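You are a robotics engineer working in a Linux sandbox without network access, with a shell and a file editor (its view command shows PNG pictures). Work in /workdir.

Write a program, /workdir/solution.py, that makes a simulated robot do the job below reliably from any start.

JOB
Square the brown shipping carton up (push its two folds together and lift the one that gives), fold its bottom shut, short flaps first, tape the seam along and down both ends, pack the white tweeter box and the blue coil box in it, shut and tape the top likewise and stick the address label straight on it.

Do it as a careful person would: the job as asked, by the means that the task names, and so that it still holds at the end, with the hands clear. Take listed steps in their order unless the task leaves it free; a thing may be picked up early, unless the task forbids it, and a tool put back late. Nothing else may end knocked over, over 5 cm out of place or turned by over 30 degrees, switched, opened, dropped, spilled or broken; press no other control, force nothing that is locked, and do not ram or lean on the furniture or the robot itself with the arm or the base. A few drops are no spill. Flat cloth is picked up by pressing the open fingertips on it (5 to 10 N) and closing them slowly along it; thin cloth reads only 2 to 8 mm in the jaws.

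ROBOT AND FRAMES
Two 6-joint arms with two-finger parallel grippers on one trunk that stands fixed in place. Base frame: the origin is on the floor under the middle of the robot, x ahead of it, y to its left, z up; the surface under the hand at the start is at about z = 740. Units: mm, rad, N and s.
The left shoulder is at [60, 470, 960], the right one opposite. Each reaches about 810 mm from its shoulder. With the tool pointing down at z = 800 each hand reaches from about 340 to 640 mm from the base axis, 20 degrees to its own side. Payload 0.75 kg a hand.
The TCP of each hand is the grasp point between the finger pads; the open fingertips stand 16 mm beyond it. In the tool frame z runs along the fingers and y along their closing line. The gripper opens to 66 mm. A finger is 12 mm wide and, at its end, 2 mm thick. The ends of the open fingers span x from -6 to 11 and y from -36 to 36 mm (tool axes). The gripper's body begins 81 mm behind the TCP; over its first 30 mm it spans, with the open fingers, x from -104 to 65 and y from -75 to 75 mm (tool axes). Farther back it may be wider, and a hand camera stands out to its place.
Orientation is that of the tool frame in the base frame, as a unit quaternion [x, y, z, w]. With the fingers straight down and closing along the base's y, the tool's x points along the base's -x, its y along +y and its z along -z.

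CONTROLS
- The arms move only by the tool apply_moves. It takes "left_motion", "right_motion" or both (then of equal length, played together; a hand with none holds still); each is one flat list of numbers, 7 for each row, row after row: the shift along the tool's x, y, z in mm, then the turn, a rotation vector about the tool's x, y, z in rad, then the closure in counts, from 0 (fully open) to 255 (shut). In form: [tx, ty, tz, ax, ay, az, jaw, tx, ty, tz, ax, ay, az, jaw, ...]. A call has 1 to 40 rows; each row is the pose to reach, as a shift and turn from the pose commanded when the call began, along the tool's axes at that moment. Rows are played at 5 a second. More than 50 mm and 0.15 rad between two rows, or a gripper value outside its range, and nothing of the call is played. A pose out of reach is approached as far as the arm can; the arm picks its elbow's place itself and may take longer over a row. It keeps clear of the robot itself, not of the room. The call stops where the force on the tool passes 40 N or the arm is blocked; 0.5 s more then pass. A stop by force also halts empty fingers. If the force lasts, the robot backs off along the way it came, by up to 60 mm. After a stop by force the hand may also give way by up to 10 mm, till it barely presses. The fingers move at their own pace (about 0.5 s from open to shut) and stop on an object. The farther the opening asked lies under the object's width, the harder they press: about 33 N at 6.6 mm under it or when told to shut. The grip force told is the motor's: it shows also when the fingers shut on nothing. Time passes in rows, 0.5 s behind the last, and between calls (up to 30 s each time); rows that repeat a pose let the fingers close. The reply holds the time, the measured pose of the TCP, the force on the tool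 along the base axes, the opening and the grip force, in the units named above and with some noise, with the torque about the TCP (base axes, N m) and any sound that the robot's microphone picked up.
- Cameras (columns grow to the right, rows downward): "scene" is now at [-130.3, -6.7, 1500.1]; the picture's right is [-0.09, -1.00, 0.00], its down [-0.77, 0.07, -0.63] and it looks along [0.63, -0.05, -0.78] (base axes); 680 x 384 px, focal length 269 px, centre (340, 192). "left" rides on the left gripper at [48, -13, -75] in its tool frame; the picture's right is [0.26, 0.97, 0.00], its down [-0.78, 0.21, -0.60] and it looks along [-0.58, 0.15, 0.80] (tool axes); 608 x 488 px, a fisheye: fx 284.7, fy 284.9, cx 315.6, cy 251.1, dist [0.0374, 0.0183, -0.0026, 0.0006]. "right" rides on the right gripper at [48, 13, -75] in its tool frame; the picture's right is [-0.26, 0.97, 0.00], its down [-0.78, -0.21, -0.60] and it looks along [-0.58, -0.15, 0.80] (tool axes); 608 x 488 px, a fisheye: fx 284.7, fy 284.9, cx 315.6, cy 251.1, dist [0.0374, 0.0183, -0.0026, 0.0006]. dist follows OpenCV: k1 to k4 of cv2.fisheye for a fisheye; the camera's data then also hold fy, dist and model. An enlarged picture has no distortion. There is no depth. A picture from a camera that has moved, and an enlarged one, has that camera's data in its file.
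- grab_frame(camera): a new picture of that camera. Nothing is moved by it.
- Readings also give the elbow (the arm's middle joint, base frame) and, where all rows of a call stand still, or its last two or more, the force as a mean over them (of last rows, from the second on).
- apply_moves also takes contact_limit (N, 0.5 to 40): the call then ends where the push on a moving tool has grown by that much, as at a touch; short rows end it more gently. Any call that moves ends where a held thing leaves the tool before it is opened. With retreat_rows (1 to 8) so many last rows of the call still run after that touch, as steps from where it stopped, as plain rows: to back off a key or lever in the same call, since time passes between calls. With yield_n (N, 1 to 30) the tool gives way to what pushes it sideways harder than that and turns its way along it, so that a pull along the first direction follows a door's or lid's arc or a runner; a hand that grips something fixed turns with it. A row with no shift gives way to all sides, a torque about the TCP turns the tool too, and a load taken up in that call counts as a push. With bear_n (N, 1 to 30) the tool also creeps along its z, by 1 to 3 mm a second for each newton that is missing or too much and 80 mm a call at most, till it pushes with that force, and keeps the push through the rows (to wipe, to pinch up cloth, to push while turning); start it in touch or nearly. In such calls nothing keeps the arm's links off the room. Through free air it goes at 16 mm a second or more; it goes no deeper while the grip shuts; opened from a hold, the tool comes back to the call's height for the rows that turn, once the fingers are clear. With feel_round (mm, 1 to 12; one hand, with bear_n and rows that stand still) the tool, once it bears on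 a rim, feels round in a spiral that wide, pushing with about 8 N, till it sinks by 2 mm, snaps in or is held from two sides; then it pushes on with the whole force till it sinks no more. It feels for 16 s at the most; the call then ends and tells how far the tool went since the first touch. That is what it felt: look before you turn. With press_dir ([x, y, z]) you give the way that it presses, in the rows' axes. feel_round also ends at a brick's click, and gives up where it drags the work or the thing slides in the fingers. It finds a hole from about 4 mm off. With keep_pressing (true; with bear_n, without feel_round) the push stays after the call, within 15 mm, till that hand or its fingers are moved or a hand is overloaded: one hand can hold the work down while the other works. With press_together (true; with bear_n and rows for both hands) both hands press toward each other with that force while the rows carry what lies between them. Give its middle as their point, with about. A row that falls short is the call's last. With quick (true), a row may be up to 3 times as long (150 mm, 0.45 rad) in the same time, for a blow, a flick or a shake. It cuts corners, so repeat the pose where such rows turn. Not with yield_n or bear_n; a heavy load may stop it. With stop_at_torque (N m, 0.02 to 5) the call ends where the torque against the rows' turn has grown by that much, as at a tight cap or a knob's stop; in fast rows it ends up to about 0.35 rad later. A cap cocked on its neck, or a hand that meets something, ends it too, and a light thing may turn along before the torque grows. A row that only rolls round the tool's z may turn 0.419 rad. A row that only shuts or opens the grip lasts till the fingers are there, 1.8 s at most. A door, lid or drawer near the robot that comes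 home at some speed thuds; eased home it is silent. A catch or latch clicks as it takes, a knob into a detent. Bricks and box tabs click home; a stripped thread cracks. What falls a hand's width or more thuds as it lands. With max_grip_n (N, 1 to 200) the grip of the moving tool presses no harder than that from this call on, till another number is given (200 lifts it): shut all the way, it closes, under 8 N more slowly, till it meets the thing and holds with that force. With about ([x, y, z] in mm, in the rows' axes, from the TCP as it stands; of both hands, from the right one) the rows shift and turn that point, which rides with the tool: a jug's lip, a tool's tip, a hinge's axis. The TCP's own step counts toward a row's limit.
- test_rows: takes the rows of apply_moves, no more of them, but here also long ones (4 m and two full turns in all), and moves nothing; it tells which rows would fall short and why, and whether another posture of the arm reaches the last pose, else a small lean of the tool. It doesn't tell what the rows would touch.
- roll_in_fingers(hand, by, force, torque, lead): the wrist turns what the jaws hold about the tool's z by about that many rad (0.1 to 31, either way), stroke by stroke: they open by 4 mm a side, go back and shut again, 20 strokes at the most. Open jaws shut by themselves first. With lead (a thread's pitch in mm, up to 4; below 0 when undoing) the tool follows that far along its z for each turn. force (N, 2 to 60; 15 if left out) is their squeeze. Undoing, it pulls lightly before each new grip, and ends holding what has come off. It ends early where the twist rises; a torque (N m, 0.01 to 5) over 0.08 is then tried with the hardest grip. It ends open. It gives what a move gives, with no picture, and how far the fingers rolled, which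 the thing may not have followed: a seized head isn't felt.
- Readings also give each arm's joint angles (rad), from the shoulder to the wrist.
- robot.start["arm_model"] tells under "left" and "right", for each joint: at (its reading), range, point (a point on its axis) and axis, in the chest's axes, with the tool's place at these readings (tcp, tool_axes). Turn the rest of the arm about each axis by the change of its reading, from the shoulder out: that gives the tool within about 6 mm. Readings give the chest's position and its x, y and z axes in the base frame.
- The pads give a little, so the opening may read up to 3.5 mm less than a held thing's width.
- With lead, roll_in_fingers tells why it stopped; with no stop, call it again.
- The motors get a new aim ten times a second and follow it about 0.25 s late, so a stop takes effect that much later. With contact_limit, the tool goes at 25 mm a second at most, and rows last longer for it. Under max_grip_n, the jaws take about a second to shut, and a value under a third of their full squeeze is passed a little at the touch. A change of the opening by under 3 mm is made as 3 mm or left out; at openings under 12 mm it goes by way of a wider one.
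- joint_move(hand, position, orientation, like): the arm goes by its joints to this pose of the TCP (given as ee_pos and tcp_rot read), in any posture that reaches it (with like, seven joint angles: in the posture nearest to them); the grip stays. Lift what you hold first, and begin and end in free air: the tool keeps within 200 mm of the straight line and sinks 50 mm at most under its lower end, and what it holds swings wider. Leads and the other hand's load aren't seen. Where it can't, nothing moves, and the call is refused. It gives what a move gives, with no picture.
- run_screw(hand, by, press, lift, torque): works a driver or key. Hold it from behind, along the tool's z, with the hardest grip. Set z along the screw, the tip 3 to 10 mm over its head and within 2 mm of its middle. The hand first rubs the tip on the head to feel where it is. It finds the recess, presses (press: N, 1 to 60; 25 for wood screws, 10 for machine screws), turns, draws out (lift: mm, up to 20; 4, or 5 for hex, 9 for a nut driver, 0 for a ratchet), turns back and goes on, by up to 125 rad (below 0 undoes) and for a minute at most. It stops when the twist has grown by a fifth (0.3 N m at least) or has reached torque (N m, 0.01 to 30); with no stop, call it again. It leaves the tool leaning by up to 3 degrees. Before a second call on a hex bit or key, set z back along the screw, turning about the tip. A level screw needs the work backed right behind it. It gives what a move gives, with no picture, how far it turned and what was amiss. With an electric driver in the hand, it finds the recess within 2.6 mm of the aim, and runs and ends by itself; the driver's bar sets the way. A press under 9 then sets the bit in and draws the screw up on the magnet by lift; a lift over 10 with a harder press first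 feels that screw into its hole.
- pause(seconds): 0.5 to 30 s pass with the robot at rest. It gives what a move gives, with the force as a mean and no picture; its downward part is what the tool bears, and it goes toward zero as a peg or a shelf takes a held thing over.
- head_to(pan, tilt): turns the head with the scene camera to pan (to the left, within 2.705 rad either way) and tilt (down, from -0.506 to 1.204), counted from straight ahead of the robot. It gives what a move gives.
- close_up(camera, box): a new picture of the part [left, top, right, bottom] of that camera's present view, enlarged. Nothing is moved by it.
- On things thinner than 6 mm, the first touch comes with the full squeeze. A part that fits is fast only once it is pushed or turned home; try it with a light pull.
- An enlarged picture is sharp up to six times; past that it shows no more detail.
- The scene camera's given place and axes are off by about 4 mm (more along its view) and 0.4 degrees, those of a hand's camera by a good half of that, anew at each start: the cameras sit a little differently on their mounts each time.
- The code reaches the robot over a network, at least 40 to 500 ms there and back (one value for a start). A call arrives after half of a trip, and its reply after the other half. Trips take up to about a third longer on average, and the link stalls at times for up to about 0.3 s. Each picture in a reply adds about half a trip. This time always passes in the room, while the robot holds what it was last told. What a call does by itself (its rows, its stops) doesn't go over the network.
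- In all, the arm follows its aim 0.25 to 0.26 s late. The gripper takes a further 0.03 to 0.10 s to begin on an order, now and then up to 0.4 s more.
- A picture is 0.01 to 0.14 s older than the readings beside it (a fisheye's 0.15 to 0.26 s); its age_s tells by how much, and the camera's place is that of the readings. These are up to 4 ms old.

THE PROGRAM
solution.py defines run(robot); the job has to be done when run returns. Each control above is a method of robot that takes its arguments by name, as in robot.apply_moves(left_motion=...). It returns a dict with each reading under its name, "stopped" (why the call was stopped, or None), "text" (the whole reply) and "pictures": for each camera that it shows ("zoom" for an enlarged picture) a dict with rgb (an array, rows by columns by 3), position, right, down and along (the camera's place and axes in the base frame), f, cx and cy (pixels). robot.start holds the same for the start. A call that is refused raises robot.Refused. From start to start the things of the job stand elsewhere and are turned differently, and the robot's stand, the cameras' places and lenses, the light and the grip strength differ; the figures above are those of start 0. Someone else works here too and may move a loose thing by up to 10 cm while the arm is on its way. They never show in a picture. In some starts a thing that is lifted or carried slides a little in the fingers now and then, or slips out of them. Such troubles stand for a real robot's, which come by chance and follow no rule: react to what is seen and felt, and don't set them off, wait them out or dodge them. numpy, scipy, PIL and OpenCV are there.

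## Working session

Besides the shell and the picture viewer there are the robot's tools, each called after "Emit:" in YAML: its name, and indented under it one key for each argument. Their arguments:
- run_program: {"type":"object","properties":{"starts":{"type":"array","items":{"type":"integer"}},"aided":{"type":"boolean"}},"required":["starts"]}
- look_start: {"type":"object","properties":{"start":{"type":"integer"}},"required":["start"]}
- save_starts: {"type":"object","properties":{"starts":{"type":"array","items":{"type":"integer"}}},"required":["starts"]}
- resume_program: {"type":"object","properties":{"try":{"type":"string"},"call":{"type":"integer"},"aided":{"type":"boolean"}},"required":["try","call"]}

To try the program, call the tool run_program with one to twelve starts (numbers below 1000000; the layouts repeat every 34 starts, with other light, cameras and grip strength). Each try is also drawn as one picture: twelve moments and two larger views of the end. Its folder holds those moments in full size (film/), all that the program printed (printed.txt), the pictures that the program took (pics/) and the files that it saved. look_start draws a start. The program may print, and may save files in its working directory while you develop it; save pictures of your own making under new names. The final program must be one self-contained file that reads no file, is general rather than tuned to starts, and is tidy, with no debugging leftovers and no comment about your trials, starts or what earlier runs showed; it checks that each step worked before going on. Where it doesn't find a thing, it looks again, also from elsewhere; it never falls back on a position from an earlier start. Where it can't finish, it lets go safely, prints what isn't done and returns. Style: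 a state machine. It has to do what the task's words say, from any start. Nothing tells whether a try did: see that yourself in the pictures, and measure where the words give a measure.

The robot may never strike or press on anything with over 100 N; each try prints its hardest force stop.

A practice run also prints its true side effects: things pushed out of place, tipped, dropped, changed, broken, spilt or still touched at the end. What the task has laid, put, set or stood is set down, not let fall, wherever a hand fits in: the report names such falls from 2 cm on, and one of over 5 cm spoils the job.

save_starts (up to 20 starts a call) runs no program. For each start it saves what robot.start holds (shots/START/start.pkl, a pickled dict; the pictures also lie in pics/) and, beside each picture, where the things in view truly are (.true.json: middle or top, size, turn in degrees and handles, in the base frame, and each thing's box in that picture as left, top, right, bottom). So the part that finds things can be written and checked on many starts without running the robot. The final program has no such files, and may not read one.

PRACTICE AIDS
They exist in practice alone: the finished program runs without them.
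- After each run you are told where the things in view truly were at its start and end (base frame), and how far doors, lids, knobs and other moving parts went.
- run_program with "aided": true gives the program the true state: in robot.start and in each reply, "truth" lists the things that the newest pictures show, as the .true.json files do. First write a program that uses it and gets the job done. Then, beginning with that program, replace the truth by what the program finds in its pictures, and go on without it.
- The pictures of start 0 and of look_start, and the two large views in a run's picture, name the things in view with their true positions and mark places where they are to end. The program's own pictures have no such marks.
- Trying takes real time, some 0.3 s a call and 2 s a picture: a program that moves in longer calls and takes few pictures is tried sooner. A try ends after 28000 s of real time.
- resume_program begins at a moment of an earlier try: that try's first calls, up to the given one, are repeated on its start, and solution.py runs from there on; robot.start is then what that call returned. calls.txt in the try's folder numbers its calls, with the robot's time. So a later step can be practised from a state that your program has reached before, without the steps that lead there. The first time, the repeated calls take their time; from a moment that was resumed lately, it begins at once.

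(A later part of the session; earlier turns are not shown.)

```bash
cd /workdir
sed -n '/STATE take_label/,$p' runs/123_start121/log.txt | tail -n +22 | head -40 | sed 's/ [a-z][a-z]=[-0-9]*//g' | cut -c1-130;  sed -n '/STATE lay_out/,$p' runs/123_start107/log.txt | sed -n '/STATE push_open/,$p' | grep -v "^  m.* [lr] [23][0-9][0-9],-\?[27][234][0-9],10" | cut -c1-150 | head -130
```

```text
  m 884 l 487,-28,833 lag 1,-2,6 g30 F-4,8,8
  m 885 l 488,-30,833 lag 1,-3,5 g29 F5,-13,12
  m 886 l 487,-29,833 lag 1,-2,6 g28 F6,-8,10
  m 887 l 487,-27,832 lag 1,-0,5 g28 F12,-22,11
  m 888 l 508,-35,833 lag -2,-8,18 g29 F-15,22,18
  m 889 l 510,-30,818 lag -0,-3,3 g0 F-6,11,9
  m 890 l 479,-25,951 lag -1,1,-4 g0 F1,1,-9
STATE lay_label2 890 t=2061
  m 891 l 324,-143,946 lag -0,-0,-1 g0 F3,-5,6
  m 892 r 320,-375,920 lag 1,-3,0 g66 F12,3,-0
  see 894 carton 354,-161,-94 0.96/131 C 428,-167,793 y-94 t90 I 351,-162,748
  m 895 l 323,-142,944 lag -1,0,-3 g0 F-12,20,-2
  m 896 l 323,-142,944 lag -1,1,-2 g0 F2,-6,-7
  m 897 l 324,-142,946 lag -0,1,0 g0 F-0,1,-8
  label 899 0.00/0 in 0,0,59 at 323,-172,915 lean 43 side -0 az -1.3 T [549.0, -25.0, 815.0] -90.0 0
STATE lay_label2 899 t=0
  m 900 l 332,-144,945 lag -1,0,-2 g0 F-14,22,-2
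  m 901 r 319,-376,920 lag -1,-1,1 g66 F6,3,-2
  see 903 carton 355,-161,-94 0.96/129 C 428,-167,793 y-94 t90 I 351,-162,748
  label 905 0.00/0 in 0,0,59 at 332,-174,915 lean 43 side -0 az -3.6 T [549.0, -25.0, 815.0] -90.0 0
STATE lay_label2 905 t=0
  m 906 l 332,-145,945 lag -1,-0,-1 g0 F-2,4,0
  m 907 r 318,-376,920 lag -0,-2,1 g66 F7,2,-0
  see 909 carton 355,-161,-94 0.98/135 C 428,-167,793 y-94 t90 I 351,-162,748
  m 910 l 333,-143,946 lag -0,2,-0 g0 F10,-17,-2
  m 911 l 333,-143,946 lag -0,2,-0 g0 F-2,4,3
  m 912 l 333,-144,947 lag -0,1,0 g0 F-14,22,-3
  label 914 0.00/0 in 0,0,59 at 332,-174,915 lean 43 side -0 az -3.7 T [549.0, -25.0, 815.0] -90.0 0
STATE lay_label2 914 t=0
  m 915 l 334,-144,946 lag 1,0,-0 g0 F3,-6,5
  m 916 r 318,-375,920 lag -1,-1,1 g66 F1,-1,0
  see 918 carton 354,-161,-94 0.98/135 C 428,-167,793 y-94 t90 I 351,-162,748
  label 920 0.00/0 in 0,0,59 at 332,-174,915 lean 43 side -0 az -3.7 T [549.0, -25.0, 815.0] -90.0 0
STATE lay_label2 920 t=0
  m 921 l 334,-144,943 lag 0,1,-3 g0 F3,-6,3
  m 922 r 318,-374,921 lag -0,-0,1 g66 F1,0,-1
  see 924 carton 355,-161,-94 0.99/138 C 428,-167,793 y-94 t90 I 351,-162,748
  m 925 l 333,-144,943 lag -0,1,-3 g0 F4,-8,-6
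  m 926 l 332,-144,945 lag -1,1,-1 g0 F0,-1,-8
  m 927 l 335,-145,951 lag 2,-0,5 g0 F11,-17,-1
STATE push_open 107 t=0
  see 108 carton 483,-281,-55 0.89/143 bw=178 lw=2 C 438,-216,742 y-54 t0 I 402,-242,818
  m 109 l 367,-106,830 lag 1,1,0 g0 F-7,16,3
  m 110 r 576,-408,840 lag -1,6,2 g66 F-21,-0,0
  see 113 carton 483,-281,-55 0.85/239 bw=178 lw=2 C 438,-216,742 y-54 t0 I 402,-242,818
  m 114 l 374,-119,748 lag -0,1,-1 g0 F-8,17,6 r 579,-410,757 lag 1,4,0 g66 F6,1,5
  m 115 r 574,-411,754 lag -3,3,-3 g66 F1,1,3
  m 116 l 376,-122,750 lag 2,-1,1 g0 F-3,4,5 r 575,-414,756 lag -2,0,-1 g66 F-23,-0,3
  m 117 l 376,-122,750 lag 1,-1,1 g0 F0,1,3 r 579,-415,760 lag 2,-1,3 g66 F-1,0,3
  adv 121 12.0 l 376,-121,742 lag 1,-0,5 F-10,21,9
  adv 126 15.0 r 582,-416,751 lag 5,-1,9 F-11,-1,11
  m 127 r 584,-415,768 lag 6,-1,9 g66 F14,2,-9
  m 128 r 579,-415,761 lag 1,-1,1 g66 F-4,-1,3
  m 129 r 578,-415,761 lag 1,-1,1 g66 F4,1,4
  adv 140 33.0 r 567,-402,764 lag 8,-14,5 F28,-6,-6
  m 141 r 557,-384,788 lag 3,-2,2 g66 F24,2,-6
  m 142 r 550,-377,824 lag 1,-2,3 g66 F8,0,-7
STATE raise_fold 142 t=291
  m 143 r 490,-288,904 lag 3,-2,4 g66 F21,6,-1
  see 144 carton 435,-221,-53,89 0.50/61 bw=178 lw=2 C 434,-213,742 y-55 t0 I 398,-238,818
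  m 145 l 378,-125,746 lag 2,-1,4 g12 F-7,13,-0 r 491,-289,906 lag 1,-1,2 g66 F6,2,-5
  m 146 l 364,-104,794 lag 1,1,-1 g12 F11,-18,-8 r 493,-298,965 lag -1,-2,2 g66 F-2,0,-9
STATE find_carton 146 t=300
  see 150 carton 444,-228,-56,1 0.97/177 bw=178 lw=2 C 441,-222,742 y-55 t0 I 405,-248,818
  see 151 carton 444,-227,-56,1 0.96/185  C 441,-222,742 y-55 t0 I 405,-248,818
  see 152 carton 421,-205,-87,56 0.07/12  C 441,-222,742 y-55 t0 I 405,-248,818
  see 153 carton 407,-255,-55,89 0.44/75  C 441,-222,742 y-55 t0 I 405,-248,818
STATE take_fold 153 t=0
STATE lay_out 153 t=0
  see 154 carton 484,-288,-56 0.86/160  C 441,-222,742 y-55 t0 I 405,-248,818
STATE push_open 154 t=0
  see 155 carton 485,-289,-56 0.90/169  C 441,-222,742 y-55 t0 I 405,-248,818
  m 156 l 371,-113,831 lag 1,-0,1 g0 F-8,15,4
  m 157 r 579,-423,838 lag 2,-0,0 g66 F-24,-1,0
  see 160 carton 484,-289,-56 0.85/237 bw=178 lw=2 C 441,-222,742 y-55 t0 I 405,-248,818
  m 161 l 376,-126,748 lag -2,-0,-1 g0 F-10,18,6 r 576,-423,757 lag -0,1,0 g66 F5,0,5
  m 162 l 377,-127,749 lag -1,-1,-0 g0 F-10,17,6
  adv 166 12.0 l 379,-128,742 lag 0,-2,5 F-11,19,9
  adv 169 9.0 r 575,-422,751 lag -1,1,3 F-8,-2,10
  m 170 r 573,-422,753 lag -3,2,-6 g66 F-3,1,-7
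  m 171 r 580,-421,766 lag 4,2,7 g66 F5,0,-7
  m 172 r 577,-423,758 lag 1,1,-1 g66 F4,-0,5
  adv 183 33.0 r 565,-412,762 lag 7,-16,6 F27,-8,-6
  m 184 r 562,-410,791 lag 8,-20,9 g66 F27,-9,-5
  m 185 r 556,-403,829 lag 6,-19,8 g66 F7,-9,-6
  m 186 r 569,-411,754 lag -3,6,-1 g66 F-22,-1,3
  m 187 l 381,-131,746 lag 1,-1,3 g12 F-8,15,1 r 571,-416,754 lag 2,-5,-0 g66 F18,-3,-4
  m 188 l 366,-110,794 lag -0,1,-1 g12 F10,-19,-8 r 573,-412,815 lag -1,6,2 g66 F-3,1,-8
STATE find_carton 188 t=373
  see 192 carton 440,-225,-56,4 0.97/164 bw=175 lw=5 C 438,-221,742 y-55 t0 I 401,-246,818
  see 193 carton 441,-226,-56,4 0.96/170  C 438,-221,742 y-55 t0 I 401,-246,818
  see 194 carton 425,-205,-86,54 0.10/17  C 438,-221,742 y-55 t0 I 401,-246,818
  see 195 carton 415,-245,-56,86 0.44/76  C 438,-221,742 y-55 t0 I 401,-246,818
STATE take_fold 195 t=0
STATE lay_out 195 t=0
  see 196 carton 486,-289,-56 0.75/140  C 438,-221,742 y-55 t0 I 401,-246,818
STATE push_open 196 t=0
  see 197 carton 485,-289,-56 0.79/148  C 438,-221,742 y-55 t0 I 401,-246,818
  m 198 l 370,-113,832 lag 0,1,2 g0 F-8,16,3
  m 199 r 578,-424,840 lag 1,-0,2 g66 F-20,-0,1
  see 202 carton 482,-286,-53 0.60/167 bw=175 lw=5 C 438,-221,742 y-55 t0 I 401,-246,818
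  m 203 l 375,-124,748 lag -0,0,-1 g0 F-10,18,6 r 574,-419,757 lag -0,2,-0 g66 F4,-0,4
  m 204 r 575,-414,757 lag 1,7,0 g66 F-24,-1,3
  m 205 r 571,-417,754 lag -3,4,-4 g66 F9,0,4
  m 206 r 575,-420,764 lag 1,1,7 g66 F-2,1,-7
  adv 210 12.0 l 376,-126,742 lag 1,-2,5 F-9,15,9
  adv 214 12.0 r 575,-422,752 lag 1,-1,7 F-20,-1,11
  m 215 r 578,-422,772 lag 4,-1,10 g66 F14,1,-8
  m 216 r 576,-421,767 lag 2,-0,5 g66 F-2,-1,4
  m 217 r 574,-420,764 lag 0,1,2 g66 F3,-1,4
  m 218 r 572,-420,759 lag -2,1,-3 g66 F-20,-1,4
  adv 230 36.0 r 562,-409,766 lag 9,-17,7 F28,-8,-5
  m 231 r 558,-406,796 lag 9,-19,10 g66 F28,-9,-2
  m 232 r 554,-393,826 lag 4,-14,5 g66 F0,-5,-8
STATE raise_fold 232 t=445
  m 233 r 489,-296,907 lag 3,-5,7 g66 F22,4,1
  see 234 carton 440,-223,-56,85 0.96/111 bw=95 lw=85 C 437,-218,744 y-55 t0 I 400,-243,821
STATE overbend 234 t=0
  adv 238 8 r 490,-297,903 lag 4,-6,10 F13,-0,21
  m 239 l 372,-115,744 lag 2,1,-1 g0 F10,-16,-8
  m 241 r 426,-201,860 lag 4,-3,6 g66 F9,1,17
  m 245 r 488,-296,976 lag 0,-2,5 g66 F-2,0,-9
  see 246 carton 438,-225,-55,93 0.97/174 bw=87 lw=93 C 437,-220,742 y-55 t0 I 400,-246,818
STATE stand_up 246 t=0
  see 247 carton 438,-225,-55,93 0.97/174 bw=87 lw=93 C 437,-220,742 y-55 t0 I 400,-246,818
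  m 248 r 322,-296,971 lag -2,2,8 g66 F4,12,-1
  see 250 carton 438,-225,-55,93 0.90/263 bw=87 lw=93 rw=93 C 437,-220,742 y-55 t0 I 400,-246,818
  m 251 r 318,-300,898 lag -0,3,4 g66 F1,2,7
  m 252 r 315,-298,894 lag -3,5,1 g66 F2,2,7
  m 253 r 316,-301,892 lag -2,1,-1 g66 F-2,4,6
  m 254 r 318,-298,893 lag 0,5,0 g66 F-4,-10,2
  m 255 r 363,-271,892 lag -0,1,-1 g66 F-8,-7,4
  m 256 r 363,-271,925 lag 3,3,10 g3 F3,-1,-8
  m 257 r 443,-272,1000 lag 3,-3,6 g2 F21,17,4
  adv 267 36.73757016001006 r 445,-272,963 lag 4,-2,6 F14,13,23
  m 268 r 444,-271,963 lag 3,-1,5 g30 F4,4,1
  m 269 r 443,-271,1030 lag 2,-2,-2 g30 F-19,-17,-9
  see 272 carton 385,-262,-91,0,0,-7,6 0.63/93 bb=-12 bw=98 lw=82 rw=82 C 291,-245,862 y-90 t88 I 367,-245,909
STATE fold_short 272 t=0
  see 273 carton 386,-262,-91,0,1,-6,6 0.63/92 lw=82 rw=82 C 291,-245,862 y-90 t88 I 367,-245,909
  see 274 carton 385,-261,-91,0,3,-7,5 0.62/91 lw=82 rw=82 C 291,-245,862 y-90 t88 I 367,-245,909
  m 275 l 384,-124,933 lag -2,-1,-2 g0 F-14,16,-0
  m 276 r 381,-402,936 lag -2,-3,1 g0 F0,-2,6
  see 279 carton 384,-261,-99,7,2,-7,5 0.66/172 bb=-12 bw=98 lw=82 rw=82 C 291,-245,862 y-90 t88 I 367,-245,909
  m 280 l 405,-124,934 lag 0,1,-1 g0 F12,-13,-2
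  m 281 r 362,-395,939 lag -1,1,4 g0 F13,-3,-0
  see 284 carton 368,-268,-91,2,5,0,-9 0.57/140 bb=-12 bw=98 lw=82 rw=82 C 291,-245,862 y-90 t88 I 367,-245,909
  m 285 l 368,-130,937 lag -1,-0,2 g0 F0,-1,6
  m 286 r 366,-402,938 lag -0,3,3 g0 F-10,3,-2
  see 289 carton 383,-261,-99,3,1,-7,6 0.64/158 bb=-12 bw=98 lw=82 rw=82 C 291,-245,862 y-90 t88 I 367,-245,909
  m 290 l 405,-124,932 lag 1,1,-3 g0 F7,-10,-4
  m 291 r 362,-400,937 lag -1,-4,2 g0 F13,-5,-0
  see 294 carton 367,-268,-91,2,5,0,-10 0.57/138 bb=-12 bw=98 lw=82 rw=82 C 291,-245,862 y-90 t88 I 367,-245,909
  m 295 l 406,-124,936 lag 0,-0,2 g12 F2,-2,0 r 361,-400,939 lag -1,0,2 g12 F13,-1,-3
  m 296 l 397,-94,979 lag -1,0,-1 g12 F13,-16,-1 r 358,-421,994 lag -0,1,4 g12 F2,2,-9
STATE find_carton 296 t=669
  see 300 carton 377,-255,-91,0,-1,-6,-1 0.60/88 bb=-12 bw=98 lw=82 rw=82 C 291,-245,862 y-90 t88 I 367,-245,909
  see 301 carton 440,-273,-102,88 0.51/79 lw=82 rw=82 C 291,-245,862 y-90 t88 I 367,-245,909
  see 302 carton 392,-267,-91,90,90,-6,10 0.54/93 lw=82 rw=82 C 291,-245,862 y-90 t88 I 367,-245,909
  see 303 carton 460,-291,-91,90,90,52,49 0.38/63 lw=82 rw=82 C 291,-245,862 y-90 t88 I 367,-245,909
STATE fold_short 303 t=0
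  see 304 carton 384,-261,-91,0,0,-7,5 0.59/87 lw=82 rw=82 C 291,-245,862 y-90 t88 I 367,-245,909
  see 305 carton 385,-262,-99,4,2,-7,4 0.75/115 lw=82 rw=82 C 291,-245,862 y-90 t88 I 367,-245,909
  m 306 l 407,-125,935 lag -1,1,-0 g0 F-9,12,-0
  m 307 r 361,-401,937 lag -2,-3,2 g0 F12,-5,-1
  see 310 carton 383,-260,-99,8,1,-7,5 0.63/152 bb=-12 bw=98 lw=82 rw=82 C 291,-245,862 y-90 t88 I 367,-245,909
  m 311 l 404,-134,861 lag -0,0,1 g0 F4,-4,5 r 361,-386,860 lag -2,0,0 g0 F2,-1,7
  m 312 r 362,-387,859 lag -0,-1,-1 g0 F-12,1,0
  m 313 l 403,-134,858 lag -1,1,-2 g0 F-12,15,2
  m 314 l 403,-135,859 lag -1,-0,-1 g0 F-12,16,2
```

```bash
cd /workdir; wc -l src/*.py
```

```text
   246 src/a_geometry.py
   266 src/b_vision.py
   105 src/c_things.py
   218 src/d_rig.py
   286 src/e_scene.py
   224 src/f_plans.py
   254 src/g_planner.py
   537 src/h_job.py
   153 src/z_dev.py
  2289 total
```

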